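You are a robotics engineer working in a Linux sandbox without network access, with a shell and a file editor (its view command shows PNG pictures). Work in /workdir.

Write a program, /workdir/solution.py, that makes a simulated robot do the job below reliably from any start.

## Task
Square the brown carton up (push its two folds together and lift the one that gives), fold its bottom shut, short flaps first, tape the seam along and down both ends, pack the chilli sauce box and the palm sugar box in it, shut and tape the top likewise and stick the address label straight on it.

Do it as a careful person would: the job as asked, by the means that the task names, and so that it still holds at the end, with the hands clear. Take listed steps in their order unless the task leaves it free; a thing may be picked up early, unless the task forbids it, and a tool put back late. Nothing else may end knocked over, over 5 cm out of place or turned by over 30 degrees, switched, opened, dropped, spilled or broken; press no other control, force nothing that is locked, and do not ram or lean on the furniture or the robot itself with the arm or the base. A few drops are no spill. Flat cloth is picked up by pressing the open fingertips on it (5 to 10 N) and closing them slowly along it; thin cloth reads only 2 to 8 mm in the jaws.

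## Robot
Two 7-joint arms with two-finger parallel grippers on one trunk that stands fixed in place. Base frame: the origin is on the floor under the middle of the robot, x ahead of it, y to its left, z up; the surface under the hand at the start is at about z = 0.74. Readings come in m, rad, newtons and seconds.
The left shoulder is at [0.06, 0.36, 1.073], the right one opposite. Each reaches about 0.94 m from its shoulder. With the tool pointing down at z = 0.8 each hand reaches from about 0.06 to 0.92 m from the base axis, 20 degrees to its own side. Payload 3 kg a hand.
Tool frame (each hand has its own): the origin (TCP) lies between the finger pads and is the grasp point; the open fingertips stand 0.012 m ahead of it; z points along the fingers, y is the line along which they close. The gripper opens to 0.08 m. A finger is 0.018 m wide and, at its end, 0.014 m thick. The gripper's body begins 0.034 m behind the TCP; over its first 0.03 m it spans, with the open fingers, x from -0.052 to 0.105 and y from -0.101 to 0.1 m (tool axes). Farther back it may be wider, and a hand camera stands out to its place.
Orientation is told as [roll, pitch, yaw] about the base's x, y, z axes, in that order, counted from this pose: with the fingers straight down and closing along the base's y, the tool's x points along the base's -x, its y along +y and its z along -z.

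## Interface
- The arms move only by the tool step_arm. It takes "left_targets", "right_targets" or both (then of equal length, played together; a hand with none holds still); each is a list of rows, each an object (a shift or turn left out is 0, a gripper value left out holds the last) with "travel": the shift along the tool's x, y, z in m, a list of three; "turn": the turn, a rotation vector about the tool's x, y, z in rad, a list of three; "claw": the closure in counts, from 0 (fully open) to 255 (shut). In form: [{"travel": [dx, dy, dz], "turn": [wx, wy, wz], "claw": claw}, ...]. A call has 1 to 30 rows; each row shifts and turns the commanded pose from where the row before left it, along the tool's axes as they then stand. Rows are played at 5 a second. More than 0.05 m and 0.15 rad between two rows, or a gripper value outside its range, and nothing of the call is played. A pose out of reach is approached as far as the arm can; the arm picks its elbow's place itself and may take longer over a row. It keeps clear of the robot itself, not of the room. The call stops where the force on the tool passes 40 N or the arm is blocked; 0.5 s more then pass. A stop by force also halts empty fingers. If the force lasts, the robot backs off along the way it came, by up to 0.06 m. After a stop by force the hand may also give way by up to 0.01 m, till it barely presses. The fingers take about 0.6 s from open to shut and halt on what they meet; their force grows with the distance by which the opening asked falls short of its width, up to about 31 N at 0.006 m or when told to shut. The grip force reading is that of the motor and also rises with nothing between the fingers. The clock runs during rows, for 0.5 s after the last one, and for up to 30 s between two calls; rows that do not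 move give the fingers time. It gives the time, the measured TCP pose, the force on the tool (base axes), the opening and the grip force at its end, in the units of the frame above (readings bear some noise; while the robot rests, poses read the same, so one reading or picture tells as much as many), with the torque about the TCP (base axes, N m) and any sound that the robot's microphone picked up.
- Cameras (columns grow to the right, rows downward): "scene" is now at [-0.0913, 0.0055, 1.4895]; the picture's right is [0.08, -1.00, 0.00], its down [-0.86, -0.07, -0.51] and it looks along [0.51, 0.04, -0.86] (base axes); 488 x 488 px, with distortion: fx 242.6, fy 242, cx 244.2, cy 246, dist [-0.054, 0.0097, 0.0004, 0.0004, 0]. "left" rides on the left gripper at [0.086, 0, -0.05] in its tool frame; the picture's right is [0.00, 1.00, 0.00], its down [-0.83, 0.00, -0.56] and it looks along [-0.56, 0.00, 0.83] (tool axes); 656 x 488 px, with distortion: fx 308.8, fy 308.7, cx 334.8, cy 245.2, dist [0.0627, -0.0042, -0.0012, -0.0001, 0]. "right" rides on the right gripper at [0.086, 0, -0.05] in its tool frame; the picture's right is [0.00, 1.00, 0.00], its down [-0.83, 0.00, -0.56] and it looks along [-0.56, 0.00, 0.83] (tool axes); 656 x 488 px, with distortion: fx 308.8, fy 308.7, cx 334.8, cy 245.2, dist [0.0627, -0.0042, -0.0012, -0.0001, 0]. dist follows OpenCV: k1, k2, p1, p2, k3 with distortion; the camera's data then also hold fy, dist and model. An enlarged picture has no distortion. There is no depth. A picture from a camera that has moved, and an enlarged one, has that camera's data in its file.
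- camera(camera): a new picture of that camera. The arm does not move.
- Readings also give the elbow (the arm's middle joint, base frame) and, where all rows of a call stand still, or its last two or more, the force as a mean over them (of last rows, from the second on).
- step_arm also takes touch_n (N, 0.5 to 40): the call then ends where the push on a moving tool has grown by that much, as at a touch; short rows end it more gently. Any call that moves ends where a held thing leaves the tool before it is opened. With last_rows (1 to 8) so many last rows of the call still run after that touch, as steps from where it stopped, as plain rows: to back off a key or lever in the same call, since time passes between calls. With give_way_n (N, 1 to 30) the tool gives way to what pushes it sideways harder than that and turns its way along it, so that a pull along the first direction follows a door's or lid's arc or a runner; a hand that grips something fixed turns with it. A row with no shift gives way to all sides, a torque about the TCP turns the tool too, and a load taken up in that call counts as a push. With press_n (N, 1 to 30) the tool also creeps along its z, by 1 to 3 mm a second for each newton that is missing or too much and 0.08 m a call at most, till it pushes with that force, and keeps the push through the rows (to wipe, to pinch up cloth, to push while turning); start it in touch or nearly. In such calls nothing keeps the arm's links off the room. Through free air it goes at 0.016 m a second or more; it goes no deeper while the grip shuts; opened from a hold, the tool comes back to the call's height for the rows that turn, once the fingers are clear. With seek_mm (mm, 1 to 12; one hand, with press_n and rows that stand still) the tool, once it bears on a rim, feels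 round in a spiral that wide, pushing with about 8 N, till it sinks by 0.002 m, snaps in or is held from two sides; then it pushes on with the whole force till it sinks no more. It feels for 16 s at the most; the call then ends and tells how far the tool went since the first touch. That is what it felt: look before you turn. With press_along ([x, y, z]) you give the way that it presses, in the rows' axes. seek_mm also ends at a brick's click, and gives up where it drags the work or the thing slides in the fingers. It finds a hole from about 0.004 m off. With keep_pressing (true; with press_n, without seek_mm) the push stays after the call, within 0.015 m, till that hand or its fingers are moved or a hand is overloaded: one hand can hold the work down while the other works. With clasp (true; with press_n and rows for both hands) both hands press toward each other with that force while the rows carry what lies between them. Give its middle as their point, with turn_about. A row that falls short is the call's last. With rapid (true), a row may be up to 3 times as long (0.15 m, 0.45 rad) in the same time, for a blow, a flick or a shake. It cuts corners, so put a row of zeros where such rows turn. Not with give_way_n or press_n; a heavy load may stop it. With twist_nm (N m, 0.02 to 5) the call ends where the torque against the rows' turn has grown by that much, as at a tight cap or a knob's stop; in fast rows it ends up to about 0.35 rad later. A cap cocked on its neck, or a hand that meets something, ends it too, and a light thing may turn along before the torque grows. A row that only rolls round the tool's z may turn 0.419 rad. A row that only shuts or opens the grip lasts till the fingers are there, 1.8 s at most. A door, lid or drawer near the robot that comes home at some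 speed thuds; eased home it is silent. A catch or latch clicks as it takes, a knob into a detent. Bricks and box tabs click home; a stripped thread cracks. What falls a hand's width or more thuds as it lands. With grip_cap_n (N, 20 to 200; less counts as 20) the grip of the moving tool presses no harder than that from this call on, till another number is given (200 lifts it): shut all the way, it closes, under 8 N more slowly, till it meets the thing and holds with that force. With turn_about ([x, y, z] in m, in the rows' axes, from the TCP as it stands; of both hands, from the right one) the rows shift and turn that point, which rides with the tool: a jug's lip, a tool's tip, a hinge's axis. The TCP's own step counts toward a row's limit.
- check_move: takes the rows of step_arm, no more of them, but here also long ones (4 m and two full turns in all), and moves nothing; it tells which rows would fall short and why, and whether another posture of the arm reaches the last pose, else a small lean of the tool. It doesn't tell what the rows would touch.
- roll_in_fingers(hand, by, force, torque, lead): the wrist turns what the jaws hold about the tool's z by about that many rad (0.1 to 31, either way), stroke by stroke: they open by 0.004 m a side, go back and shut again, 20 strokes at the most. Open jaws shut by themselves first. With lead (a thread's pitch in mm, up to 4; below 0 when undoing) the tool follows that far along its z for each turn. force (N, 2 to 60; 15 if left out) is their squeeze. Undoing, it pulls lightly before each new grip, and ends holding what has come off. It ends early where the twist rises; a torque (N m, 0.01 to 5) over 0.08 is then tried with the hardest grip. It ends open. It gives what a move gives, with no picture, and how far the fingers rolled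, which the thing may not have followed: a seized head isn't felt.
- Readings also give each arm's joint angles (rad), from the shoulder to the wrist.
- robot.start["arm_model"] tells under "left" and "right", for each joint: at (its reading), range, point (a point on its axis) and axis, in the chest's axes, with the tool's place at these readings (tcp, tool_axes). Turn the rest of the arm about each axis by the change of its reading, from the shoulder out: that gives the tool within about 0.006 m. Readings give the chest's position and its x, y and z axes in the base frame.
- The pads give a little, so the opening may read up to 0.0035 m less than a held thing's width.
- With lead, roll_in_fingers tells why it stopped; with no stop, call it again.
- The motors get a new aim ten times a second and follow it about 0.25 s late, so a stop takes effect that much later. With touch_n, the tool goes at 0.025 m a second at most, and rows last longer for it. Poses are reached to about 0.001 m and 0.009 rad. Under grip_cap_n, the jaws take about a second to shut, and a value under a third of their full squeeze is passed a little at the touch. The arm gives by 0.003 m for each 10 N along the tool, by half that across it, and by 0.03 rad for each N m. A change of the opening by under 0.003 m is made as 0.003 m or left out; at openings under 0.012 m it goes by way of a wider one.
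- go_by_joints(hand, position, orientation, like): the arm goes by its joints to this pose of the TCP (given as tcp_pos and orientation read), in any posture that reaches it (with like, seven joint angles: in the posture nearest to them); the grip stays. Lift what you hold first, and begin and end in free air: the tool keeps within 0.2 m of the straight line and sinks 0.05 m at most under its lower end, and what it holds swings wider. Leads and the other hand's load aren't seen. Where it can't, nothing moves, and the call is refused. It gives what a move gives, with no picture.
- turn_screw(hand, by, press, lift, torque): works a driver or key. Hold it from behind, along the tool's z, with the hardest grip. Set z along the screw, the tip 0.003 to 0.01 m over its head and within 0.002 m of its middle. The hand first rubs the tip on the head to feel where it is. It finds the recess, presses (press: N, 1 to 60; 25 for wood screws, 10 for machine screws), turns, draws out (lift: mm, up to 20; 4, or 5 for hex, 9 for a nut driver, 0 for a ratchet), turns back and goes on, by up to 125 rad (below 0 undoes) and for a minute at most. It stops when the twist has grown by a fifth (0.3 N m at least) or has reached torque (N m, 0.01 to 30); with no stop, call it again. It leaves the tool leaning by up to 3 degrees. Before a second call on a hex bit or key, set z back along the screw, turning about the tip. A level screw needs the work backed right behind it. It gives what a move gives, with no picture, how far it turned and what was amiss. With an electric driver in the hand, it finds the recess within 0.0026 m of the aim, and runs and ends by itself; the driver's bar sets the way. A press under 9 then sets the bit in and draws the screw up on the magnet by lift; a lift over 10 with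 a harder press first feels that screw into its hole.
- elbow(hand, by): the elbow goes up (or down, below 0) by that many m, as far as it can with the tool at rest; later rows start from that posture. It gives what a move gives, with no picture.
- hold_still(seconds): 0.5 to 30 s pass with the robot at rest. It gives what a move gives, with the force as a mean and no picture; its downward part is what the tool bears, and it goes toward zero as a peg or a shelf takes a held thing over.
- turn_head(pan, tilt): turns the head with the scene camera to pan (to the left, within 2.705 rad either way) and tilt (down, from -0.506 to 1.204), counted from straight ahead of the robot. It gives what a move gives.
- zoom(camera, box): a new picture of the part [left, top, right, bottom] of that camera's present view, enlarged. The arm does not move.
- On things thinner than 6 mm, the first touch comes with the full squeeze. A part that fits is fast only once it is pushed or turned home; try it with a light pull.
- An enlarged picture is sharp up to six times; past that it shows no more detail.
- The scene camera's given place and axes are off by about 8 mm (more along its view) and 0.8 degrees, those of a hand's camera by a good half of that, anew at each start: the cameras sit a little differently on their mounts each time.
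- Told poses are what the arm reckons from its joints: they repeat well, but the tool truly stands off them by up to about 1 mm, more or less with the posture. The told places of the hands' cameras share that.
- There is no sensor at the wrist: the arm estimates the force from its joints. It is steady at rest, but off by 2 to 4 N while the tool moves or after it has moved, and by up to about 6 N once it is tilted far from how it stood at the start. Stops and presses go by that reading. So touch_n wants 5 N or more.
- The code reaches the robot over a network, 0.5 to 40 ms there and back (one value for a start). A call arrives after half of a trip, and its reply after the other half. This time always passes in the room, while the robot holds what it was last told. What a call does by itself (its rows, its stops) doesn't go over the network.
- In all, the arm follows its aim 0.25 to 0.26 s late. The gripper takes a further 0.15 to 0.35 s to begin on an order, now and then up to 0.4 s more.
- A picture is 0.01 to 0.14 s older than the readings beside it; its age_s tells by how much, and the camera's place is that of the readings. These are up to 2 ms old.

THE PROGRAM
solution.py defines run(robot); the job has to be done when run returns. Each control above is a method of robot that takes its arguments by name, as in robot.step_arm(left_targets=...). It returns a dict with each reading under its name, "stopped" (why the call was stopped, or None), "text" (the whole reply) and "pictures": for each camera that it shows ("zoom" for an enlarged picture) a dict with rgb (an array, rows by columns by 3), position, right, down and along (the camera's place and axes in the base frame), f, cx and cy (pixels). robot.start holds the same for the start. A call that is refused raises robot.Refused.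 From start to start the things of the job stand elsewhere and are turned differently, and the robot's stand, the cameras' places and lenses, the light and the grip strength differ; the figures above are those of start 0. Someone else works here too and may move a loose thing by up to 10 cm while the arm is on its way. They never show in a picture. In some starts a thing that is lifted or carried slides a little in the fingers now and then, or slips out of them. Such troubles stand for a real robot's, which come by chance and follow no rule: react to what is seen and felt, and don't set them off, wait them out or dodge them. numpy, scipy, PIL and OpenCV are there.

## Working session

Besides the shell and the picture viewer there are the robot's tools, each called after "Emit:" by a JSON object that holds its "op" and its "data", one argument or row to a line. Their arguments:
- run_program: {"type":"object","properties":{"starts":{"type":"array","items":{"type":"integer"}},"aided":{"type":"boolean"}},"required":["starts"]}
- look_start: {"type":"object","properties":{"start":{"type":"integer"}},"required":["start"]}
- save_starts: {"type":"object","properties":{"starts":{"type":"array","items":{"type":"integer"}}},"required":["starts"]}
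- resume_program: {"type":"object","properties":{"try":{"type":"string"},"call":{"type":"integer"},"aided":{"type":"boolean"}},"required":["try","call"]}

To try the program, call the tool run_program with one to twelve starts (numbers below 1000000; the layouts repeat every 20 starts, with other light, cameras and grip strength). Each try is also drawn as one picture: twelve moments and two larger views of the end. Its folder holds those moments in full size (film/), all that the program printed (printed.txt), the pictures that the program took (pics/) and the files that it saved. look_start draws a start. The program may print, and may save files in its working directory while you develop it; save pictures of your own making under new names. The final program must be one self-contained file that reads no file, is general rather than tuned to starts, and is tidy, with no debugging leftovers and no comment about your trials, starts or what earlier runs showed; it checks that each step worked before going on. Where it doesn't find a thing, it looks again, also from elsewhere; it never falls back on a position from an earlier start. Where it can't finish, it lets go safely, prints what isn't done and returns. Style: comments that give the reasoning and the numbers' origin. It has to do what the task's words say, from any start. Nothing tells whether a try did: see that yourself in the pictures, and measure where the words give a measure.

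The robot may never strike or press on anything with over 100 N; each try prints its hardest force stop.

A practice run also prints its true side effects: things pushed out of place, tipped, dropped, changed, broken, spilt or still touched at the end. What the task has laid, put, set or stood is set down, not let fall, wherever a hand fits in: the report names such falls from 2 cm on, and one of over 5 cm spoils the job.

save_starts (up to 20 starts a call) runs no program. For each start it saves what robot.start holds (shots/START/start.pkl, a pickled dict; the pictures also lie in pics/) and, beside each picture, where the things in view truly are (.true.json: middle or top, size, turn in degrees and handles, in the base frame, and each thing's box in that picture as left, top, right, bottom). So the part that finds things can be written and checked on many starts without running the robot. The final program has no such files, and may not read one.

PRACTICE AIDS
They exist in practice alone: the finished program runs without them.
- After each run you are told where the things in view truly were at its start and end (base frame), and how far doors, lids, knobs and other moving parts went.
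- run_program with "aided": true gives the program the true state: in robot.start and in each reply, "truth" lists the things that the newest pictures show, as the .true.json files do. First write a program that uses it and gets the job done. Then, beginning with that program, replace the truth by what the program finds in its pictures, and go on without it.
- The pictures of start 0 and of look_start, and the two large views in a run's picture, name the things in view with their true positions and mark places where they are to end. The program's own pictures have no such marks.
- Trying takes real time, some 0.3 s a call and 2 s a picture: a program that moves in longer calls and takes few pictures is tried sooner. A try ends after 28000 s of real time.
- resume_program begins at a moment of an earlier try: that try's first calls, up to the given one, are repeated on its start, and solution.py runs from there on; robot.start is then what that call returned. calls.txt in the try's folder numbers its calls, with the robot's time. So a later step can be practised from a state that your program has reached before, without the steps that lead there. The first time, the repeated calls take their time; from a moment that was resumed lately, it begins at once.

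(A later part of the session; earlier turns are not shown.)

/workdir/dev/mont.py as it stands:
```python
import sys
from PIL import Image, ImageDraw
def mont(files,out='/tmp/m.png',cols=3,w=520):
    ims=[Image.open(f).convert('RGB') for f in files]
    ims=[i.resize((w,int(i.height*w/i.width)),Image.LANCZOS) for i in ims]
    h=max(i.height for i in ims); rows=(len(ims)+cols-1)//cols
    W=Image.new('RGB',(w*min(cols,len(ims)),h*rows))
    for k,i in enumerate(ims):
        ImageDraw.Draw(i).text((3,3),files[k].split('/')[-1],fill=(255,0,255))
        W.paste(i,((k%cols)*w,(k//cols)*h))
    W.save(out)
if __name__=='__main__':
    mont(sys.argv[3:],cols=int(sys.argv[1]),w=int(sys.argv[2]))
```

Emit:
{"op": "run_program", "data": {
  "starts": [1415,1400,1401,1404,1405,1406,1407,1408,1411,1413,1416,1419]
}}

```text
start 1415: the program ran to its end; ended at 1119 s after 620 calls; force stops 0; side effects: none; picture: runs/141_start1415/film.png
truly, at the start (base frame, m): brown carton middle [0.562, -0.206, 0.742], turned -79.0 degrees; chilli sauce box middle [0.552, 0.007, 0.775], turned 30.0 degrees; brown carton inside top [0.518, -0.215, 0.828], turned -79.0 degrees; palm sugar box middle [0.58, 0.244, 0.765], turned -138.0 degrees; address label middle [0.791, 0.052, 0.815], turned -90.0 degrees; brown carton front bottom flap middle [0.47, -0.224, 0.742], turned to 0.0 degrees (shut 90.0, open 0.0); brown carton left bottom flap middle [0.467, -0.189, 0.749], turned to 0.0 degrees (shut 90.0, open 0.0); brown carton back bottom flap middle [0.504, -0.391, 0.752], turned to 0.0 degrees (shut 90.0, open 0.0); brown carton left wall middle [0.555, -0.171, 0.749], turned to 2.0 degrees (shut 90.0, open 0.0); brown carton back wall middle [0.596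, -0.372, 0.752], turned to 178.0 degrees (shut 90.0, open 0.0); brown carton left top flap middle [0.643, -0.154, 0.749], turned to 0.0 degrees (shut 90.0, open 0.0); brown carton front top flap middle [0.654, -0.187, 0.742], turned to 0.0 degrees (shut 90.0, open 0.0); label feeder middle [0.817, 0.052, 0.777], turned -90.0 degrees; brown carton back top flap middle [0.688, -0.354, 0.752], turned to 0.0 degrees (shut 90.0, open 0.0)
truly, at the end (base frame, m): brown carton middle [0.641, -0.129, 0.792], turned -76.0 degrees; address label middle [0.604, -0.146, 0.845], turned -166.0 degrees; red tape gun middle [0.64, -0.574, 0.769], turned 11.0 degrees; brown carton right top flap middle [0.575, -0.226, 0.839], turned to 89.7 degrees (shut 90.0, open 0.0); brown carton right wall middle [0.585, -0.268, 0.792], turned to 89.8 degrees (shut 90.0, open 0.0)
truly, parts that move: brown carton front bottom flap turns from 90 (shut) to 0 (open) degrees: 0 at the start, -2.8 to 90 on the way, 90 at the end; brown carton left bottom flap turns from 90 (shut) to 0 (open) degrees: 0 at the start, 0 to 91.3 on the way, 89.7 at the end; brown carton back bottom flap turns from 90 (shut) to 0 (open) degrees: 0 at the start, -86.9 to 90 on the way, 90 at the end; brown carton left wall turns from 90 (shut) to 0 (open) degrees: 2 at the start, 2 to 135 on the way, 89.8 at the end; brown carton back wall turns from 90 (shut) to 0 (open) degrees: 178 at the start, 45 to 178 on the way, 90.2 at the end; brown carton left top flap turns from 90 (shut) to 0 (open) degrees: 0 at the start, 0 to 91 on the way, 89.7 at the end; brown carton front top flap turns from 90 (shut) to 0 (open) degrees: 0 at the start, -88.6 to 90 on the way, 89.7 at the end; brown carton back top flap turns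 from 90 (shut) to 0 (open) degrees: 0 at the start, -88.4 to 90 on the way, 89.6 at the end
The carton is packed, taped and labelled.

start 1400: the program ran to its end; ended at 963 s after 525 calls; force stops 0; side effects: none; picture: runs/141_start1400/film.png
truly, at the start (base frame, m): chilli sauce box middle [0.462, 0.191, 0.775], turned 8.0 degrees; brown carton inside top [0.388, -0.054, 0.828], turned -68.0 degrees; palm sugar box middle [0.472, 0.337, 0.765], turned -175.0 degrees; address label middle [0.646, 0.199, 0.815], turned -116.0 degrees; brown carton back top flap middle [0.581, -0.16, 0.752], turned to 0.0 degrees (shut 90.0, open 0.0); leaflet middle [0.78, -0.174, 0.873], turned -93.0 degrees; brown carton back wall middle [0.494, -0.195, 0.752], turned to 178.0 degrees (shut 90.0, open 0.0); label feeder middle [0.67, 0.188, 0.777], turned -116.0 degrees; brown carton front top flap middle [0.517, -0.002, 0.742], turned to 0.0 degrees (shut 90.0, open 0.0); brown carton left top flap middle [0.5, 0.029, 0.749], turned to 0.0 degrees (shut 90.0, open 0.0); brown carton left wall middle [0.417, -0.005, 0.749], turned to 2.0 degrees (shut 90.0, open 0.0); brown carton back bottom flap middle [0.407, -0.23, 0.752], turned to 0.0 degrees (shut 90.0, open 0.0); brown carton front bottom flap middle [0.343, -0.073, 0.742], turned to 0.0 degrees (shut 90.0, open 0.0); brown carton left bottom flap middle [0.333, -0.039, 0.749], turned to 0.0 degrees (shut 90.0, open 0.0)
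truly, at the end (base frame, m): brown carton middle [0.549, -0.057, 0.792], turned -77.0 degrees; address label middle [0.511, -0.076, 0.845], turned -167.0 degrees; red tape gun middle [0.594, -0.509, 0.769], turned 15.0 degrees; brown carton left top flap middle [0.448, -0.002, 0.839], turned to 89.7 degrees (shut 90.0, open 0.0); brown carton left wall middle [0.437, 0.04, 0.792], turned to 88.4 degrees (shut 90.0, open 0.0); label feeder middle [0.67, 0.188, 0.777], turned -116.0 degrees
truly, parts that move: brown carton back top flap turns from 90 (shut) to 0 (open) degrees: 0 at the start, -89.7 to 90 on the way, 89.9 at the end; brown carton back wall turns from 90 (shut) to 0 (open) degrees: 178 at the start, 45 to 178 on the way, 91.6 at the end; brown carton front top flap turns from 90 (shut) to 0 (open) degrees: 0 at the start, -89.1 to 90 on the way, 90 at the end; brown carton left top flap turns from 90 (shut) to 0 (open) degrees: 0 at the start, 0 to 90.2 on the way, 89.7 at the end; brown carton left wall turns from 90 (shut) to 0 (open) degrees: 2 at the start, 2 to 135 on the way, 88.4 at the end; brown carton back bottom flap turns from 90 (shut) to 0 (open) degrees: 0 at the start, -86.7 to 90 on the way, 90 at the end; brown carton front bottom flap turns from 90 (shut) to 0 (open) degrees: 0 at the start, -1.8 to 90 on the way, 90 at the end; brown carton left bottom flap turns from 90 (shut) to 0 (open) degrees: 0 at the start, 0 to 89.7 on the way, 89.7 at the end
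The carton is packed, taped and labelled.

start 1401: the program ran to its end; ended at 943 s after 513 calls; force stops 0; side effects: none; picture: runs/141_start1401/film.png
truly, at the start (base frame, m): brown carton middle [0.568, -0.043, 0.742], turned -82.0 degrees; chilli sauce box middle [0.486, 0.154, 0.775], turned 1.0 degrees; brown carton inside top [0.524, -0.049, 0.828], turned -82.0 degrees; palm sugar box middle [0.529, 0.324, 0.765], turned 56.0 degrees; address label middle [0.673, 0.227, 0.815], turned -98.0 degrees; brown carton back top flap middle [0.685, -0.198, 0.752], turned to 0.0 degrees (shut 90.0, open 0.0); brown carton back wall middle [0.592, -0.211, 0.752], turned to 178.0 degrees (shut 90.0, open 0.0); brown carton front top flap middle [0.661, -0.03, 0.742], turned to 0.0 degrees (shut 90.0, open 0.0); brown carton left top flap middle [0.653, 0.005, 0.749], turned to 0.0 degrees (shut 90.0, open 0.0); leaflet middle [0.899, -0.095, 0.873], turned -104.0 degrees; brown carton left wall middle [0.564, -0.008, 0.749], turned to 2.0 degrees (shut 90.0, open 0.0); brown carton back bottom flap middle [0.499, -0.224, 0.752], turned to 0.0 degrees (shut 90.0, open 0.0); label feeder middle [0.699, 0.223, 0.777], turned -98.0 degrees; brown carton front bottom flap middle [0.475, -0.056, 0.742], turned to 0.0 degrees (shut 90.0, open 0.0); brown carton left bottom flap middle [0.474, -0.021, 0.749], turned to 0.0 degrees (shut 90.0, open 0.0)
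truly, at the end (base frame, m): brown carton middle [0.591, -0.058, 0.792], turned -76.0 degrees; address label middle [0.553, -0.07, 0.845], turned -166.0 degrees; brown carton left top flap middle [0.488, -0.003, 0.839], turned to 89.7 degrees (shut 90.0, open 0.0); brown carton left wall middle [0.477, 0.039, 0.792], turned to 89.3 degrees (shut 90.0, open 0.0); label feeder middle [0.699, 0.223, 0.777], turned -98.0 degrees
truly, parts that move: brown carton back top flap turns from 90 (shut) to 0 (open) degrees: 0 at the start, -88.3 to 90.1 on the way, 89.9 at the end; brown carton back wall turns from 90 (shut) to 0 (open) degrees: 178 at the start, 45 to 178 on the way, 90.7 at the end; brown carton front top flap turns from 90 (shut) to 0 (open) degrees: 0 at the start, -89.4 to 90 on the way, 89.9 at the end; brown carton left top flap turns from 90 (shut) to 0 (open) degrees: 0 at the start, 0 to 90.3 on the way, 89.7 at the end; brown carton left wall turns from 90 (shut) to 0 (open) degrees: 2 at the start, 2 to 135 on the way, 89.3 at the end; brown carton back bottom flap turns from 90 (shut) to 0 (open) degrees: 0 at the start, -89.2 to 90 on the way, 90 at the end; brown carton front bottom flap turns from 90 (shut) to 0 (open) degrees: 0 at the start, -1.6 to 90 on the way, 90 at the end; brown carton left bottom flap turns from 90 (shut) to 0 (open) degrees: 0 at the start, 0 to 89.7 on the way, 89.7 at the end
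The carton is packed, taped and labelled.

start 1404: the program ran to its end; ended at 1020 s after 559 calls; force stops 0; side effects: none; picture: runs/141_start1404/film.png
truly, at the start (base frame, m): brown carton middle [0.605, -0.145, 0.742], turned -90.0 degrees; chilli sauce box middle [0.504, 0.037, 0.775], turned -7.0 degrees; brown carton inside top [0.56, -0.145, 0.828], turned -90.0 degrees; palm sugar box middle [0.49, 0.192, 0.765], turned -154.0 degrees; address label middle [0.725, 0.105, 0.815], turned -90.0 degrees; brown carton back wall middle [0.605, -0.315, 0.752], turned to 178.0 degrees (shut 90.0, open 0.0); brown carton back bottom flap middle [0.511, -0.315, 0.752], turned to 0.0 degrees (shut 90.0, open 0.0); brown carton back top flap middle [0.699, -0.315, 0.752], turned to 0.0 degrees (shut 90.0, open 0.0); brown carton left wall middle [0.605, -0.11, 0.749], turned to 2.0 degrees (shut 90.0, open 0.0); brown carton front bottom flap middle [0.511, -0.145, 0.742], turned to 0.0 degrees (shut 90.0, open 0.0); brown carton front top flap middle [0.699, -0.145, 0.742], turned to 0.0 degrees (shut 90.0, open 0.0); brown carton left bottom flap middle [0.515, -0.11, 0.749], turned to 0.0 degrees (shut 90.0, open 0.0); brown carton left top flap middle [0.695, -0.11, 0.749], turned to 0.0 degrees (shut 90.0, open 0.0); label feeder middle [0.751, 0.105, 0.777], turned -90.0 degrees; red tape gun middle [0.624, -0.571, 0.769], turned 10.0 degrees; leaflet middle [0.964, -0.23, 0.873], turned -90.0 degrees
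truly, at the end (base frame, m): brown carton middle [0.638, -0.076, 0.792], turned -76.0 degrees; address label middle [0.598, -0.093, 0.845], turned -165.0 degrees; red tape gun middle [0.633, -0.571, 0.769], turned 10.0 degrees
truly, parts that move: brown carton back wall turns from 90 (shut) to 0 (open) degrees: 178 at the start, 45 to 178 on the way, 90.7 at the end; brown carton back bottom flap turns from 90 (shut) to 0 (open) degrees: 0 at the start, -86.9 to 90.1 on the way, 90 at the end; brown carton back top flap turns from 90 (shut) to 0 (open) degrees: 0 at the start, -88.7 to 90 on the way, 89.8 at the end; brown carton left wall turns from 90 (shut) to 0 (open) degrees: 2 at the start, 2 to 135 on the way, 89.3 at the end; brown carton front bottom flap turns from 90 (shut) to 0 (open) degrees: 0 at the start, -3.1 to 90 on the way, 90 at the end; brown carton front top flap turns from 90 (shut) to 0 (open) degrees: 0 at the start, -88.9 to 89.9 on the way, 89.8 at the end; brown carton left bottom flap turns from 90 (shut) to 0 (open) degrees: 0 at the start, 0 to 89.8 on the way, 89.7 at the end; brown carton left top flap turns from 90 (shut) to 0 (open) degrees: 0 at the start, 0 to 89.7 on the way, 89.7 at the end
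The carton is packed, taped and labelled.

start 1405: the program ran to its end; ended at 988 s after 545 calls; force stops 0; side effects: none; picture: runs/141_start1405/film.png
truly, at the start (base frame, m): brown carton middle [0.582, -0.121, 0.742], turned -85.0 degrees; chilli sauce box middle [0.558, 0.119, 0.775], turned 170.0 degrees; brown carton inside top [0.538, -0.124, 0.828], turned -85.0 degrees; palm sugar box middle [0.578, 0.225, 0.765], turned 10.0 degrees; address label middle [0.725, 0.155, 0.815], turned -90.0 degrees; brown carton back wall middle [0.596, -0.29, 0.752], turned to 178.0 degrees (shut 90.0, open 0.0); brown carton left wall middle [0.58, -0.086, 0.749], turned to 2.0 degrees (shut 90.0, open 0.0); brown carton back bottom flap middle [0.502, -0.298, 0.752], turned to 0.0 degrees (shut 90.0, open 0.0); brown carton front bottom flap middle [0.489, -0.128, 0.742], turned to 0.0 degrees (shut 90.0, open 0.0); brown carton left bottom flap middle [0.49, -0.093, 0.749], turned to 0.0 degrees (shut 90.0, open 0.0); brown carton back top flap middle [0.689, -0.283, 0.752], turned to 0.0 degrees (shut 90.0, open 0.0); brown carton front top flap middle [0.676, -0.113, 0.742], turned to 0.0 degrees (shut 90.0, open 0.0); brown carton left top flap middle [0.669, -0.079, 0.749], turned to 0.0 degrees (shut 90.0, open 0.0); label feeder middle [0.751, 0.155, 0.777], turned -90.0 degrees; red tape gun middle [0.624, -0.521, 0.769], turned 10.0 degrees; leaflet middle [0.964, -0.18, 0.873], turned -90.0 degrees
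truly, at the end (base frame, m): brown carton middle [0.638, -0.058, 0.792], turned -76.0 degrees; address label middle [0.598, -0.075, 0.845], turned -165.0 degrees; red tape gun middle [0.63, -0.52, 0.769], turned 9.0 degrees; brown carton left wall middle [0.524, 0.038, 0.792], turned to 89.2 degrees (shut 90.0, open 0.0); brown carton left top flap middle [0.535, -0.004, 0.839], turned to 89.7 degrees (shut 90.0, open 0.0)
truly, parts that move: brown carton back wall turns from 90 (shut) to 0 (open) degrees: 178 at the start, 45 to 178 on the way, 90.8 at the end; brown carton left wall turns from 90 (shut) to 0 (open) degrees: 2 at the start, 2 to 135 on the way, 89.2 at the end; brown carton back bottom flap turns from 90 (shut) to 0 (open) degrees: 0 at the start, -88 to 90.1 on the way, 90 at the end; brown carton front bottom flap turns from 90 (shut) to 0 (open) degrees: 0 at the start, -3.5 to 90 on the way, 90 at the end; brown carton left bottom flap turns from 90 (shut) to 0 (open) degrees: 0 at the start, 0 to 90.2 on the way, 89.7 at the end; brown carton back top flap turns from 90 (shut) to 0 (open) degrees: 0 at the start, -88.4 to 90 on the way, 89.9 at the end; brown carton front top flap turns from 90 (shut) to 0 (open) degrees: 0 at the start, -90.7 to 90 on the way, 90 at the end; brown carton left top flap turns from 90 (shut) to 0 (open) degrees: 0 at the start, 0 to 89.9 on the way, 89.7 at the end
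The carton is packed, taped and labelled.

start 1406: the program ran to its end; ended at 1292 s after 691 calls; force stops 0; side effects: none; picture: runs/141_start1406/film.png
truly, at the start (base frame, m): brown carton middle [0.711, -0.215, 0.742], turned -113.0 degrees; chilli sauce box middle [0.718, -0.006, 0.775], turned -163.0 degrees; brown carton inside top [0.67, -0.197, 0.828], turned -113.0 degrees; palm sugar box middle [0.581, 0.214, 0.765], turned 112.0 degrees; address label middle [0.756, 0.175, 0.815], turned -122.0 degrees; label feeder middle [0.778, 0.162, 0.777], turned -122.0 degrees; brown carton back bottom flap middle [0.558, -0.333, 0.752], turned to 0.0 degrees (shut 90.0, open 0.0); brown carton front bottom flap middle [0.625, -0.177, 0.742], turned to 0.0 degrees (shut 90.0, open 0.0); brown carton left bottom flap middle [0.642, -0.147, 0.749], turned to 0.0 degrees (shut 90.0, open 0.0); brown carton back wall middle [0.644, -0.371, 0.752], turned to 178.0 degrees (shut 90.0, open 0.0); brown carton left wall middle [0.725, -0.182, 0.749], turned to 2.0 degrees (shut 90.0, open 0.0); brown carton back top flap middle [0.73, -0.408, 0.752], turned to 0.0 degrees (shut 90.0, open 0.0); brown carton front top flap middle [0.797, -0.252, 0.742], turned to 0.0 degrees (shut 90.0, open 0.0); brown carton left top flap middle [0.808, -0.218, 0.749], turned to 0.0 degrees (shut 90.0, open 0.0)
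truly, at the end (base frame, m): brown carton middle [0.687, -0.06, 0.793], turned -71.0 degrees; address label middle [0.65, -0.078, 0.846], turned -160.0 degrees
truly, parts that move: brown carton back bottom flap turns from 90 (shut) to 0 (open) degrees: 0 at the start, -89.5 to 89.8 on the way, 89.8 at the end; brown carton front bottom flap turns from 90 (shut) to 0 (open) degrees: 0 at the start, -1.8 to 90 on the way, 89.8 at the end; brown carton left bottom flap turns from 90 (shut) to 0 (open) degrees: 0 at the start, 0 to 90.4 on the way, 89.7 at the end; brown carton back wall turns from 90 (shut) to 0 (open) degrees: 178 at the start, 45 to 178 on the way, 90.7 at the end; brown carton left wall turns from 90 (shut) to 0 (open) degrees: 2 at the start, 2 to 135 on the way, 89.3 at the end; brown carton back top flap turns from 90 (shut) to 0 (open) degrees: 0 at the start, -87.1 to 90 on the way, 89.7 at the end; brown carton front top flap turns from 90 (shut) to 0 (open) degrees: 0 at the start, -94.6 to 90.1 on the way, 89.9 at the end; brown carton left top flap turns from 90 (shut) to 0 (open) degrees: 0 at the start, 0 to 90.9 on the way, 89.7 at the end
The carton is packed, taped and labelled.

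start 1407: the program ran to its end; ended at 945 s after 511 calls; force stops 0; side effects: kit label is still touched; picture: runs/141_start1407/film.png
truly, at the start (base frame, m): brown carton middle [0.541, -0.046, 0.742], turned -89.0 degrees; chilli sauce box middle [0.477, 0.157, 0.775], turned -4.0 degrees; brown carton inside top [0.496, -0.046, 0.828], turned -89.0 degrees; palm sugar box middle [0.494, 0.284, 0.765], turned 49.0 degrees; address label middle [0.669, 0.27, 0.815], turned -125.0 degrees; label feeder middle [0.691, 0.255, 0.777], turned -125.0 degrees; brown carton back wall middle [0.543, -0.216, 0.752], turned to 178.0 degrees (shut 90.0, open 0.0); brown carton left wall middle [0.54, -0.011, 0.749], turned to 2.0 degrees (shut 90.0, open 0.0); brown carton back top flap middle [0.637, -0.214, 0.752], turned to 0.0 degrees (shut 90.0, open 0.0); brown carton front top flap middle [0.634, -0.044, 0.742], turned to 0.0 degrees (shut 90.0, open 0.0); brown carton left top flap middle [0.63, -0.009, 0.749], turned to 0.0 degrees (shut 90.0, open 0.0); brown carton back bottom flap middle [0.449, -0.217, 0.752], turned to 0.0 degrees (shut 90.0, open 0.0); brown carton left bottom flap middle [0.45, -0.012, 0.749], turned to 0.0 degrees (shut 90.0, open 0.0); brown carton front bottom flap middle [0.447, -0.047, 0.742], turned to 0.0 degrees (shut 90.0, open 0.0); leaflet middle [0.917, -0.047, 0.873], turned -90.0 degrees
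truly, at the end (base frame, m): brown carton middle [0.585, -0.019, 0.792], turned -77.0 degrees; address label middle [0.415, 0.29, 1.052], turned 0.0 degrees; brown carton left top flap middle [0.484, 0.036, 0.839], turned to 89.7 degrees (shut 90.0, open 0.0); brown carton left wall middle [0.473, 0.077, 0.792], turned to 88.4 degrees (shut 90.0, open 0.0); label feeder middle [0.691, 0.255, 0.777], turned -125.0 degrees; red tape gun middle [0.655, -0.434, 0.769], turned 3.0 degrees
truly, parts that move: brown carton back wall turns from 90 (shut) to 0 (open) degrees: 178 at the start, 45 to 178 on the way, 91.6 at the end; brown carton left wall turns from 90 (shut) to 0 (open) degrees: 2 at the start, 2 to 135 on the way, 88.4 at the end; brown carton back top flap turns from 90 (shut) to 0 (open) degrees: 0 at the start, -88.9 to 90 on the way, 90 at the end; brown carton front top flap turns from 90 (shut) to 0 (open) degrees: 0 at the start, -88.7 to 90 on the way, 90 at the end; brown carton left top flap turns from 90 (shut) to 0 (open) degrees: 0 at the start, 0 to 89.7 on the way, 89.7 at the end; brown carton back bottom flap turns from 90 (shut) to 0 (open) degrees: 0 at the start, -86.5 to 90.1 on the way, 90 at the end; brown carton left bottom flap turns from 90 (shut) to 0 (open) degrees: 0 at the start, 0 to 89.8 on the way, 89.7 at the end; brown carton front bottom flap turns from 90 (shut) to 0 (open) degrees: 0 at the start, -2 to 90.1 on the way, 90 at the end
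Stopped, since left hand out of reach, approached as far as the arm can: row 1 (row 1: joint 5, 6 at its end (1 is at the shoulder); short by 0.004 m and 0.017 rad).  Not done: stick the label on.

start 1408: the program ran to its end; ended at 951 s after 531 calls; force stops 0; side effects: none; picture: runs/141_start1408/film.png
truly, at the start (base frame, m): brown carton middle [0.575, -0.077, 0.742], turned -80.0 degrees; chilli sauce box middle [0.495, 0.137, 0.775], turned 1.0 degrees; brown carton inside top [0.532, -0.085, 0.828], turned -80.0 degrees; palm sugar box middle [0.519, 0.315, 0.765], turned 105.0 degrees; address label middle [0.658, 0.231, 0.815], turned -90.0 degrees; label feeder middle [0.684, 0.231, 0.777], turned -90.0 degrees; brown carton back top flap middle [0.698, -0.227, 0.752], turned to 0.0 degrees (shut 90.0, open 0.0); brown carton back wall middle [0.606, -0.244, 0.752], turned to 178.0 degrees (shut 90.0, open 0.0); leaflet middle [0.92, -0.209, 0.873], turned -85.0 degrees; brown carton front top flap middle [0.668, -0.06, 0.742], turned to 0.0 degrees (shut 90.0, open 0.0); brown carton left top flap middle [0.658, -0.026, 0.749], turned to 0.0 degrees (shut 90.0, open 0.0); brown carton left wall middle [0.569, -0.043, 0.749], turned to 2.0 degrees (shut 90.0, open 0.0); brown carton back bottom flap middle [0.514, -0.261, 0.752], turned to 0.0 degrees (shut 90.0, open 0.0); brown carton front bottom flap middle [0.483, -0.094, 0.742], turned to 0.0 degrees (shut 90.0, open 0.0); brown carton left bottom flap middle [0.481, -0.059, 0.749], turned to 0.0 degrees (shut 90.0, open 0.0); red tape gun middle [0.622, -0.462, 0.769], turned 30.0 degrees
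truly, at the end (base frame, m): brown carton middle [0.588, -0.015, 0.792], turned -77.0 degrees; address label middle [0.551, -0.032, 0.845], turned -166.0 degrees; brown carton left top flap middle [0.487, 0.039, 0.839], turned to 89.7 degrees (shut 90.0, open 0.0); brown carton left wall middle [0.475, 0.081, 0.792], turned to 88.5 degrees (shut 90.0, open 0.0); red tape gun middle [0.625, -0.462, 0.769], turned 28.0 degrees; label feeder middle [0.684, 0.231, 0.777], turned -90.0 degrees
truly, parts that move: brown carton back top flap turns from 90 (shut) to 0 (open) degrees: 0 at the start, -89.2 to 90 on the way, 89.9 at the end; brown carton back wall turns from 90 (shut) to 0 (open) degrees: 178 at the start, 45 to 178 on the way, 91.5 at the end; brown carton front top flap turns from 90 (shut) to 0 (open) degrees: 0 at the start, -88.5 to 90 on the way, 89.9 at the end; brown carton left top flap turns from 90 (shut) to 0 (open) degrees: 0 at the start, 0 to 90.7 on the way, 89.7 at the end; brown carton left wall turns from 90 (shut) to 0 (open) degrees: 2 at the start, 2 to 135 on the way, 88.5 at the end; brown carton back bottom flap turns from 90 (shut) to 0 (open) degrees: 0 at the start, -86.9 to 90.2 on the way, 90 at the end; brown carton front bottom flap turns from 90 (shut) to 0 (open) degrees: 0 at the start, -2 to 90.1 on the way, 90 at the end; brown carton left bottom flap turns from 90 (shut) to 0 (open) degrees: 0 at the start, 0 to 89.9 on the way, 89.7 at the end
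The carton is packed, taped and labelled.

start 1411: the program ran to its end; ended at 1246 s after 666 calls; force stops 0; side effects: none; picture: runs/141_start1411/film.png
truly, at the start (base frame, m): chilli sauce box middle [0.554, 0.027, 0.775], turned -5.0 degrees; brown carton inside top [0.51, -0.171, 0.828], turned -76.0 degrees; palm sugar box middle [0.564, 0.216, 0.765], turned -96.0 degrees; address label middle [0.763, 0.015, 0.815], turned -74.0 degrees; brown carton back bottom flap middle [0.503, -0.348, 0.752], turned to 0.0 degrees (shut 90.0, open 0.0); brown carton back wall middle [0.594, -0.325, 0.752], turned to 178.0 degrees (shut 90.0, open 0.0); brown carton front bottom flap middle [0.462, -0.183, 0.742], turned to 0.0 degrees (shut 90.0, open 0.0); brown carton left bottom flap middle [0.457, -0.148, 0.749], turned to 0.0 degrees (shut 90.0, open 0.0); brown carton left wall middle [0.545, -0.126, 0.749], turned to 2.0 degrees (shut 90.0, open 0.0); brown carton back top flap middle [0.685, -0.303, 0.752], turned to 0.0 degrees (shut 90.0, open 0.0); label feeder middle [0.788, 0.022, 0.777], turned -74.0 degrees; jar lid middle [0.665, 0.52, 0.755], turned -90.0 degrees; brown carton front top flap middle [0.644, -0.138, 0.742], turned to 0.0 degrees (shut 90.0, open 0.0); brown carton left top flap middle [0.632, -0.105, 0.749], turned to 0.0 degrees (shut 90.0, open 0.0); jar lid middle [0.665, 0.61, 0.755], turned -90.0 degrees
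truly, at the end (base frame, m): brown carton middle [0.638, -0.217, 0.792], turned -76.0 degrees; address label middle [0.601, -0.235, 0.845], turned -165.0 degrees; brown carton right top flap middle [0.573, -0.316, 0.839], turned to 89.7 degrees (shut 90.0, open 0.0); brown carton back top flap middle [0.512, -0.251, 0.843], turned to 89.9 degrees (shut 90.0, open 0.0); brown carton right wall middle [0.584, -0.358, 0.792], turned to 89.2 degrees (shut 90.0, open 0.0); brown carton back wall middle [0.471, -0.262, 0.792], turned to 90.8 degrees (shut 90.0, open 0.0); brown carton front top flap middle [0.597, -0.228, 0.843], turned to 90.0 degrees (shut 90.0, open 0.0)
truly, parts that move: brown carton back bottom flap turns from 90 (shut) to 0 (open) degrees: 0 at the start, -87.1 to 90.2 on the way, 90 at the end; brown carton back wall turns from 90 (shut) to 0 (open) degrees: 178 at the start, 45 to 178 on the way, 90.8 at the end; brown carton front bottom flap turns from 90 (shut) to 0 (open) degrees: 0 at the start, -2.3 to 90.1 on the way, 90 at the end; brown carton left bottom flap turns from 90 (shut) to 0 (open) degrees: 0 at the start, 0 to 90.1 on the way, 89.7 at the end; brown carton left wall turns from 90 (shut) to 0 (open) degrees: 2 at the start, 2 to 135 on the way, 89.2 at the end; brown carton back top flap turns from 90 (shut) to 0 (open) degrees: 0 at the start, -89 to 90 on the way, 89.9 at the end; brown carton front top flap turns from 90 (shut) to 0 (open) degrees: 0 at the start, -88.6 to 90 on the way, 90 at the end; brown carton left top flap turns from 90 (shut) to 0 (open) degrees: 0 at the start, 0 to 89.7 on the way, 89.7 at the end
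The carton is packed, taped and labelled.

start 1413: the program ran to its end; ended at 1138 s after 628 calls; force stops 0; side effects: none; picture: runs/141_start1413/film.png
truly, at the start (base frame, m): brown carton middle [0.564, -0.193, 0.742], turned -99.0 degrees; chilli sauce box middle [0.487, -0.001, 0.775], turned 8.0 degrees; brown carton inside top [0.52, -0.187, 0.828], turned -99.0 degrees; palm sugar box middle [0.556, 0.196, 0.765], turned 94.0 degrees; address label middle [0.651, 0.131, 0.815], turned -77.0 degrees; label feeder middle [0.677, 0.137, 0.777], turned -77.0 degrees; brown carton back bottom flap middle [0.445, -0.347, 0.752], turned to 0.0 degrees (shut 90.0, open 0.0); brown carton back wall middle [0.538, -0.361, 0.752], turned to 178.0 degrees (shut 90.0, open 0.0); brown carton front bottom flap middle [0.471, -0.179, 0.742], turned to 0.0 degrees (shut 90.0, open 0.0); brown carton left bottom flap middle [0.48, -0.145, 0.749], turned to 0.0 degrees (shut 90.0, open 0.0); brown carton left wall middle [0.569, -0.159, 0.749], turned to 2.0 degrees (shut 90.0, open 0.0); brown carton back top flap middle [0.631, -0.376, 0.752], turned to 0.0 degrees (shut 90.0, open 0.0); brown carton front top flap middle [0.657, -0.208, 0.742], turned to 0.0 degrees (shut 90.0, open 0.0); brown carton left top flap middle [0.658, -0.172, 0.749], turned to 0.0 degrees (shut 90.0, open 0.0)
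truly, at the end (base frame, m): brown carton middle [0.588, -0.084, 0.792], turned -79.0 degrees; address label middle [0.551, -0.102, 0.845], turned -170.0 degrees; red tape gun middle [0.595, -0.666, 0.769], turned 4.0 degrees; brown carton left wall middle [0.48, 0.016, 0.792], turned to 87.8 degrees (shut 90.0, open 0.0)
truly, parts that move: brown carton back bottom flap turns from 90 (shut) to 0 (open) degrees: 0 at the start, -89.8 to 90.3 on the way, 90 at the end; brown carton back wall turns from 90 (shut) to 0 (open) degrees: 178 at the start, 45 to 178 on the way, 92.2 at the end; brown carton front bottom flap turns from 90 (shut) to 0 (open) degrees: 0 at the start, -1.9 to 90.3 on the way, 90 at the end; brown carton left bottom flap turns from 90 (shut) to 0 (open) degrees: 0 at the start, 0 to 90 on the way, 89.7 at the end; brown carton left wall turns from 90 (shut) to 0 (open) degrees: 2 at the start, 2 to 135 on the way, 87.8 at the end; brown carton back top flap turns from 90 (shut) to 0 (open) degrees: 0 at the start, -87.9 to 90 on the way, 89.8 at the end; brown carton front top flap turns from 90 (shut) to 0 (open) degrees: 0 at the start, -89.1 to 90 on the way, 89.9 at the end; brown carton left top flap turns from 90 (shut) to 0 (open) degrees: 0 at the start, 0 to 90.4 on the way, 89.7 at the end
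The carton is packed, taped and labelled.

start 1416: the program ran to its end; ended at 1040 s after 559 calls; force stops 0; side effects: none; picture: runs/141_start1416/film.png
truly, at the start (base frame, m): brown carton middle [0.508, -0.203, 0.742], turned -76.0 degrees; chilli sauce box middle [0.466, 0.046, 0.775], turned 4.0 degrees; brown carton inside top [0.465, -0.213, 0.828], turned -76.0 degrees; palm sugar box middle [0.532, 0.141, 0.765], turned -6.0 degrees; address label middle [0.684, 0.076, 0.815], turned -123.0 degrees; label feeder middle [0.706, 0.062, 0.777], turned -123.0 degrees; brown carton back wall middle [0.548, -0.368, 0.752], turned to 178.0 degrees (shut 90.0, open 0.0); brown carton left wall middle [0.5, -0.169, 0.749], turned to 2.0 degrees (shut 90.0, open 0.0); brown carton back top flap middle [0.639, -0.346, 0.752], turned to 0.0 degrees (shut 90.0, open 0.0); brown carton back bottom flap middle [0.457, -0.39, 0.752], turned to 0.0 degrees (shut 90.0, open 0.0); brown carton front top flap middle [0.6, -0.181, 0.742], turned to 0.0 degrees (shut 90.0, open 0.0); brown carton left top flap middle [0.588, -0.148, 0.749], turned to 0.0 degrees (shut 90.0, open 0.0); brown carton front bottom flap middle [0.417, -0.225, 0.742], turned to 0.0 degrees (shut 90.0, open 0.0); brown carton left bottom flap middle [0.413, -0.19, 0.749], turned to 0.0 degrees (shut 90.0, open 0.0)
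truly, at the end (base frame, m): brown carton middle [0.59, -0.088, 0.792], turned -71.0 degrees; address label middle [0.554, -0.11, 0.845], turned -161.0 degrees; red tape gun middle [0.657, -0.634, 0.769], turned 27.0 degrees
truly, parts that move: brown carton back wall turns from 90 (shut) to 0 (open) degrees: 178 at the start, 45.9 to 178 on the way, 91.5 at the end; brown carton left wall turns from 90 (shut) to 0 (open) degrees: 2 at the start, 2 to 134.1 on the way, 88.5 at the end; brown carton back top flap turns from 90 (shut) to 0 (open) degrees: 0 at the start, -90.6 to 90.3 on the way, 89.9 at the end; brown carton back bottom flap turns from 90 (shut) to 0 (open) degrees: 0 at the start, -87.4 to 90.1 on the way, 90 at the end; brown carton front top flap turns from 90 (shut) to 0 (open) degrees: 0 at the start, -89.4 to 90.2 on the way, 90 at the end; brown carton left top flap turns from 90 (shut) to 0 (open) degrees: 0 at the start, 0 to 90 on the way, 89.7 at the end; brown carton front bottom flap turns from 90 (shut) to 0 (open) degrees: 0 at the start, -3 to 90.1 on the way, 90 at the end; brown carton left bottom flap turns from 90 (shut) to 0 (open) degrees: 0 at the start, 0 to 89.8 on the way, 89.7 at the end
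The carton is packed, taped and labelled.

start 1419: the program ran to its end; ended at 1072 s after 588 calls; force stops 0; side effects: none; picture: runs/141_start1419/film.png
truly, at the start (base frame, m): brown carton middle [0.515, -0.264, 0.742], turned -78.0 degrees; chilli sauce box middle [0.398, -0.048, 0.775], turned -37.0 degrees; brown carton inside top [0.471, -0.273, 0.828], turned -78.0 degrees; palm sugar box middle [0.468, 0.144, 0.765], turned -18.0 degrees; address label middle [0.556, 0.016, 0.815], turned -86.0 degrees; label feeder middle [0.582, 0.018, 0.777], turned -86.0 degrees; brown carton back wall middle [0.549, -0.43, 0.752], turned to 178.0 degrees (shut 90.0, open 0.0); brown carton back bottom flap middle [0.457, -0.449, 0.752], turned to 0.0 degrees (shut 90.0, open 0.0); red tape gun middle [0.522, -0.624, 0.769], turned 13.0 degrees; brown carton back top flap middle [0.641, -0.412, 0.752], turned to 0.0 degrees (shut 90.0, open 0.0); brown carton left wall middle [0.508, -0.23, 0.749], turned to 2.0 degrees (shut 90.0, open 0.0); brown carton left top flap middle [0.596, -0.212, 0.749], turned to 0.0 degrees (shut 90.0, open 0.0); brown carton front bottom flap middle [0.423, -0.283, 0.742], turned to 0.0 degrees (shut 90.0, open 0.0); brown carton left bottom flap middle [0.42, -0.248, 0.749], turned to 0.0 degrees (shut 90.0, open 0.0); brown carton front top flap middle [0.607, -0.245, 0.742], turned to 0.0 degrees (shut 90.0, open 0.0)
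truly, at the end (base frame, m): brown carton middle [0.534, -0.208, 0.792], turned -71.0 degrees; palm sugar box middle [0.468, 0.141, 0.765], turned -20.0 degrees; address label middle [0.499, -0.231, 0.845], turned -161.0 degrees; brown carton right top flap middle [0.478, -0.313, 0.839], turned to 89.7 degrees (shut 90.0, open 0.0); brown carton right wall middle [0.493, -0.353, 0.792], turned to 88.8 degrees (shut 90.0, open 0.0); red tape gun middle [0.525, -0.626, 0.769], turned 12.0 degrees; brown carton back top flap middle [0.412, -0.254, 0.843], turned to 89.7 degrees (shut 90.0, open 0.0); jar lid middle [0.565, 0.47, 0.755], turned -90.0 degrees; brown carton front top flap middle [0.493, -0.222, 0.843], turned to 89.8 degrees (shut 90.0, open 0.0); brown carton back wall middle [0.371, -0.268, 0.792], turned to 91.2 degrees (shut 90.0, open 0.0)
truly, parts that move: brown carton back wall turns from 90 (shut) to 0 (open) degrees: 178 at the start, 45 to 178 on the way, 91.2 at the end; brown carton back bottom flap turns from 90 (shut) to 0 (open) degrees: 0 at the start, -86.7 to 90 on the way, 90 at the end; brown carton back top flap turns from 90 (shut) to 0 (open) degrees: 0 at the start, -89.3 to 90.3 on the way, 89.7 at the end; brown carton left wall turns from 90 (shut) to 0 (open) degrees: 2 at the start, 2 to 135 on the way, 88.8 at the end; brown carton left top flap turns from 90 (shut) to 0 (open) degrees: 0 at the start, 0 to 90 on the way, 89.7 at the end; brown carton front bottom flap turns from 90 (shut) to 0 (open) degrees: 0 at the start, -2 to 90 on the way, 90 at the end; brown carton left bottom flap turns from 90 (shut) to 0 (open) degrees: 0 at the start, 0 to 89.7 on the way, 89.7 at the end; brown carton front top flap turns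 from 90 (shut) to 0 (open) degrees: 0 at the start, -88.3 to 90.1 on the way, 89.8 at the end
The carton is packed, taped and labelled.
```

```bash
cd /workdir/dev; cat boxes.py; R=/workdir/runs/141_start1419; ls $R/pics | grep left.png | sort -n | tr '\n' ' '; rm -f /tmp/m.png; python3 mont.py 4 400 $(ls $R/pics/*_left.png | sort -t/ -k6 -n | tail -8)
```

```text
# ---------------------------------------------------------------- boxes
PACKING_DEPTH = 0.004


class Box(Thing):
    """A box that stands as it was put or, after a fall, lies on its side."""

    def __init__(self, name, size, colour):
        super().__init__(name, [box_shape(size, colour), box_shape((size[0], size[2], size[1]), colour)], range(-90, 90, 5))
        self.colour, self.beside = colour, []

    @property
    def size(self):
        return np.ptp(self.shape[0][0], axis=0)

    def neighbours(self, level=TABLE):
        """The footprints of the things beside it that reach up over this level."""
        return [part for thing in self.beside if thing.place and thing.shape[0][0][:, 2].max() > level for part in thing.footprint()]

    def best_fit(self, picture, shape, place):
        """What lies against the things beside it in the picture, or is hidden by them, does not count."""
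        hiding = [(place.local(thing.place.points(thing.shape[0][0])), None) for thing in self.beside if thing.place]
        standing, lying = [(shape, *fit([picture], shape + hiding, place)) for shape in self.shapes]
        return lying if lying[2] > standing[2] + 0.15 else standing


def over_box(box, place, height):
    """The left hand's pose over the box; of the two headings, the one that leaves the wrist room to turn toward the carton."""
    return place(0, 0, TABLE + box.size[2] + height), down(wrap(place.yaw + 30, 180) - 30)


def drag_box(arms, box, spot):
    """Press two spread fingertips on the box's top and draw it to `spot`."""
    top, R = over_box(box, box.place, 0)
    if stretch(box.place) > BOX_REACH:  # each degree that the hand leans out adds 3 mm to the arm's reach
        out = box.place.origin - SHOULDER["left"]
        R = rot(np.cross(out, Z), min(300 * (stretch(box.place) - BOX_REACH), 30)) @ down(bearing(out))
    pose = top - TIP * R[:, 2], R
    arms.go("left", [raised(pose, 0.04, claw(0.025)), raised(pose, 0.012)], step=0.02)
    arms.draw("left", 0.018, spot.origin - box.place.origin)


def held_by_middle(arms, eyes, box, depth):
    """Whether the hand's picture has the box's top both near its end under the camera and well beyond the fingers."""
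    picture, (p, R) = eyes.look("left"), arms.pose("left")
    colour = picture.shows(box.colour)
    patches = [p + grid(x + np.arange(0, 0.015, 0.002), np.arange(-0.016, 0.017, 0.002), -depth) @ R.T
               for x in (box.size[0] / 2 - 0.022, -0.05)]
    return all(picture.read(colour, picture.project(points)).mean() > 0.25 for points in patches)


def grip_box(arms, eyes, box, depth):
    """Take the box across its width with the left hand, the TCP `depth` under its top."""
    def look(place):
        p, R = over_box(box, place, 0.08)
        pose = within("left", p, BOX_REACH), R
        arms.go("left", [raised(pose, 0.1, OPEN), pose])
        return eyes.look("left")

    level = TABLE + box.size[2] - depth - TIP
    for _ in range(5):
        place = eyes.approach("left", box, look)
        if gap(placed(place, FINGER_ROOM), box.neighbours(level)) < -0.005 or stretch(place) > BOX_REACH + 0.01:
            drag_box(arms, box, choose_free_spot(box, level, eyes.front, eyes.left))
        else:
            arms.go("left", over_box(box, place, 0.025))
            with suppress(Blocked):
                if (not arms.go("left", over_box(box, place, -depth), step=0.005, touch_n=12)
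                        and abs(arms.grip("left", SHUT) - box.size[1]) < 0.004 and held_by_middle(arms, eyes, box, depth)):
                    return
            arms.grip("left", OPEN)
        arms.withdraw("left")
        eyes.find(box, ["left"])
    raise Trouble(f"the {box.name} does not come between the fingers")


def check_held(arms, box):
    if arms.width("left") < box.size[1] / 2:
        raise Slipped(f"the {box.name} slipped")


def set_down(arms, box, pose):
    """Lower the held box gently to this pose, or till it stands, and let it go."""
    check_held(arms, box)
    arms.go("left", raised(pose, -0.002), step=0.003, touch_n=8)
    arms.grip("left", claw(box.size[1] + 0.016))


def park_box(arms, eyes, box, spot):
    depth = min(0.012, box.size[2] - 0.046)  # which keeps the hand's body 5 mm over the feeder's top
    grip_box(arms, eyes, box, depth)
    goal = over_box(box, spot, -depth)
    arms.go("left", [arms.shifted("left", 0.09 * Z), raised(goal, 0.09), raised(goal, 0.035)], step=0.03)  # just over the feeder's top
    set_down(arms, box, goal)


def pack_box(arms, box, carton, side, roll, height):
    """Set the held box along the far (`side` 1) or the near wall (-1), with the TCP going down to `height`.

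    The hand's body is wider than the carton, so the box is held by its very top, and the hand is
    rolled by `roll` degrees to lift that side of its body over the spread flap.
    """
    level, rolled = carton.axes @ down(-90), carton.axes @ rot(Y, -side * roll) @ down(-90)
    q = carton(side * 0.028, -0.02, height)
    way = [arms.aim["left"], *[(carton(side * 0.042, -0.02, z), level) for z in (1.02, 0.93)], (at_height(q, 0.88), rolled), (q + 0.025 * Z, rolled)]
    with suppress(Blocked):
        arms.go("left", way[1:], step=0.03)
        check_held(arms, box)
        arms.go("left", (q, rolled), step=0.003, touch_n=10)
    if arms.pose("left")[0][2] > height + 0.02:  # it has come down on something, so it goes back to the table
        start = over_box(box, box.place, -PACKING_DEPTH)
        arms.go("left", [*way[2::-1], raised(start, 0.035)], step=0.03)
        return set_down(arms, box, start)
    arms.grip("left", claw(box.size[1] + 0.008))
    arms.shift("left", carton.axes @ (-0.005 * side, 0, 0.03), step=0.006)
    arms.go("left", (carton(0, -0.02, 0.92), level))


def packed(arms, eyes, box, carton):
    """Whether the box's colour fills a good part of the size of its top inside the carton, seen from the left hand."""
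    p, R = arms.aim["left"]
    arms.go("left", [(at_height(p, 1.02), R), (carton(0, -0.02, 1.02), carton.axes @ down(-90), OPEN)])
    picture = eyes.look("left")
    inside = carton.points(grid(np.arange(-0.08, 0.08, CELL), np.arange(-0.115, 0.115, CELL), TABLE + 0.006 + box.size[2]))
    return picture.read(picture.shows(box.colour), picture.project(inside)).sum() * CELL ** 2 > 0.3 * box.size[0] * box.size[1]
000_left.png 012_left.png 015_left.png 039_left.png 043_left.png 057_left.png 061_left.png 353_left.png 357_left.png 361_left.png 368_left.png 372_left.png 381_left.png 388_left.png 392_left.png 396_left.png 609_left.png 
```

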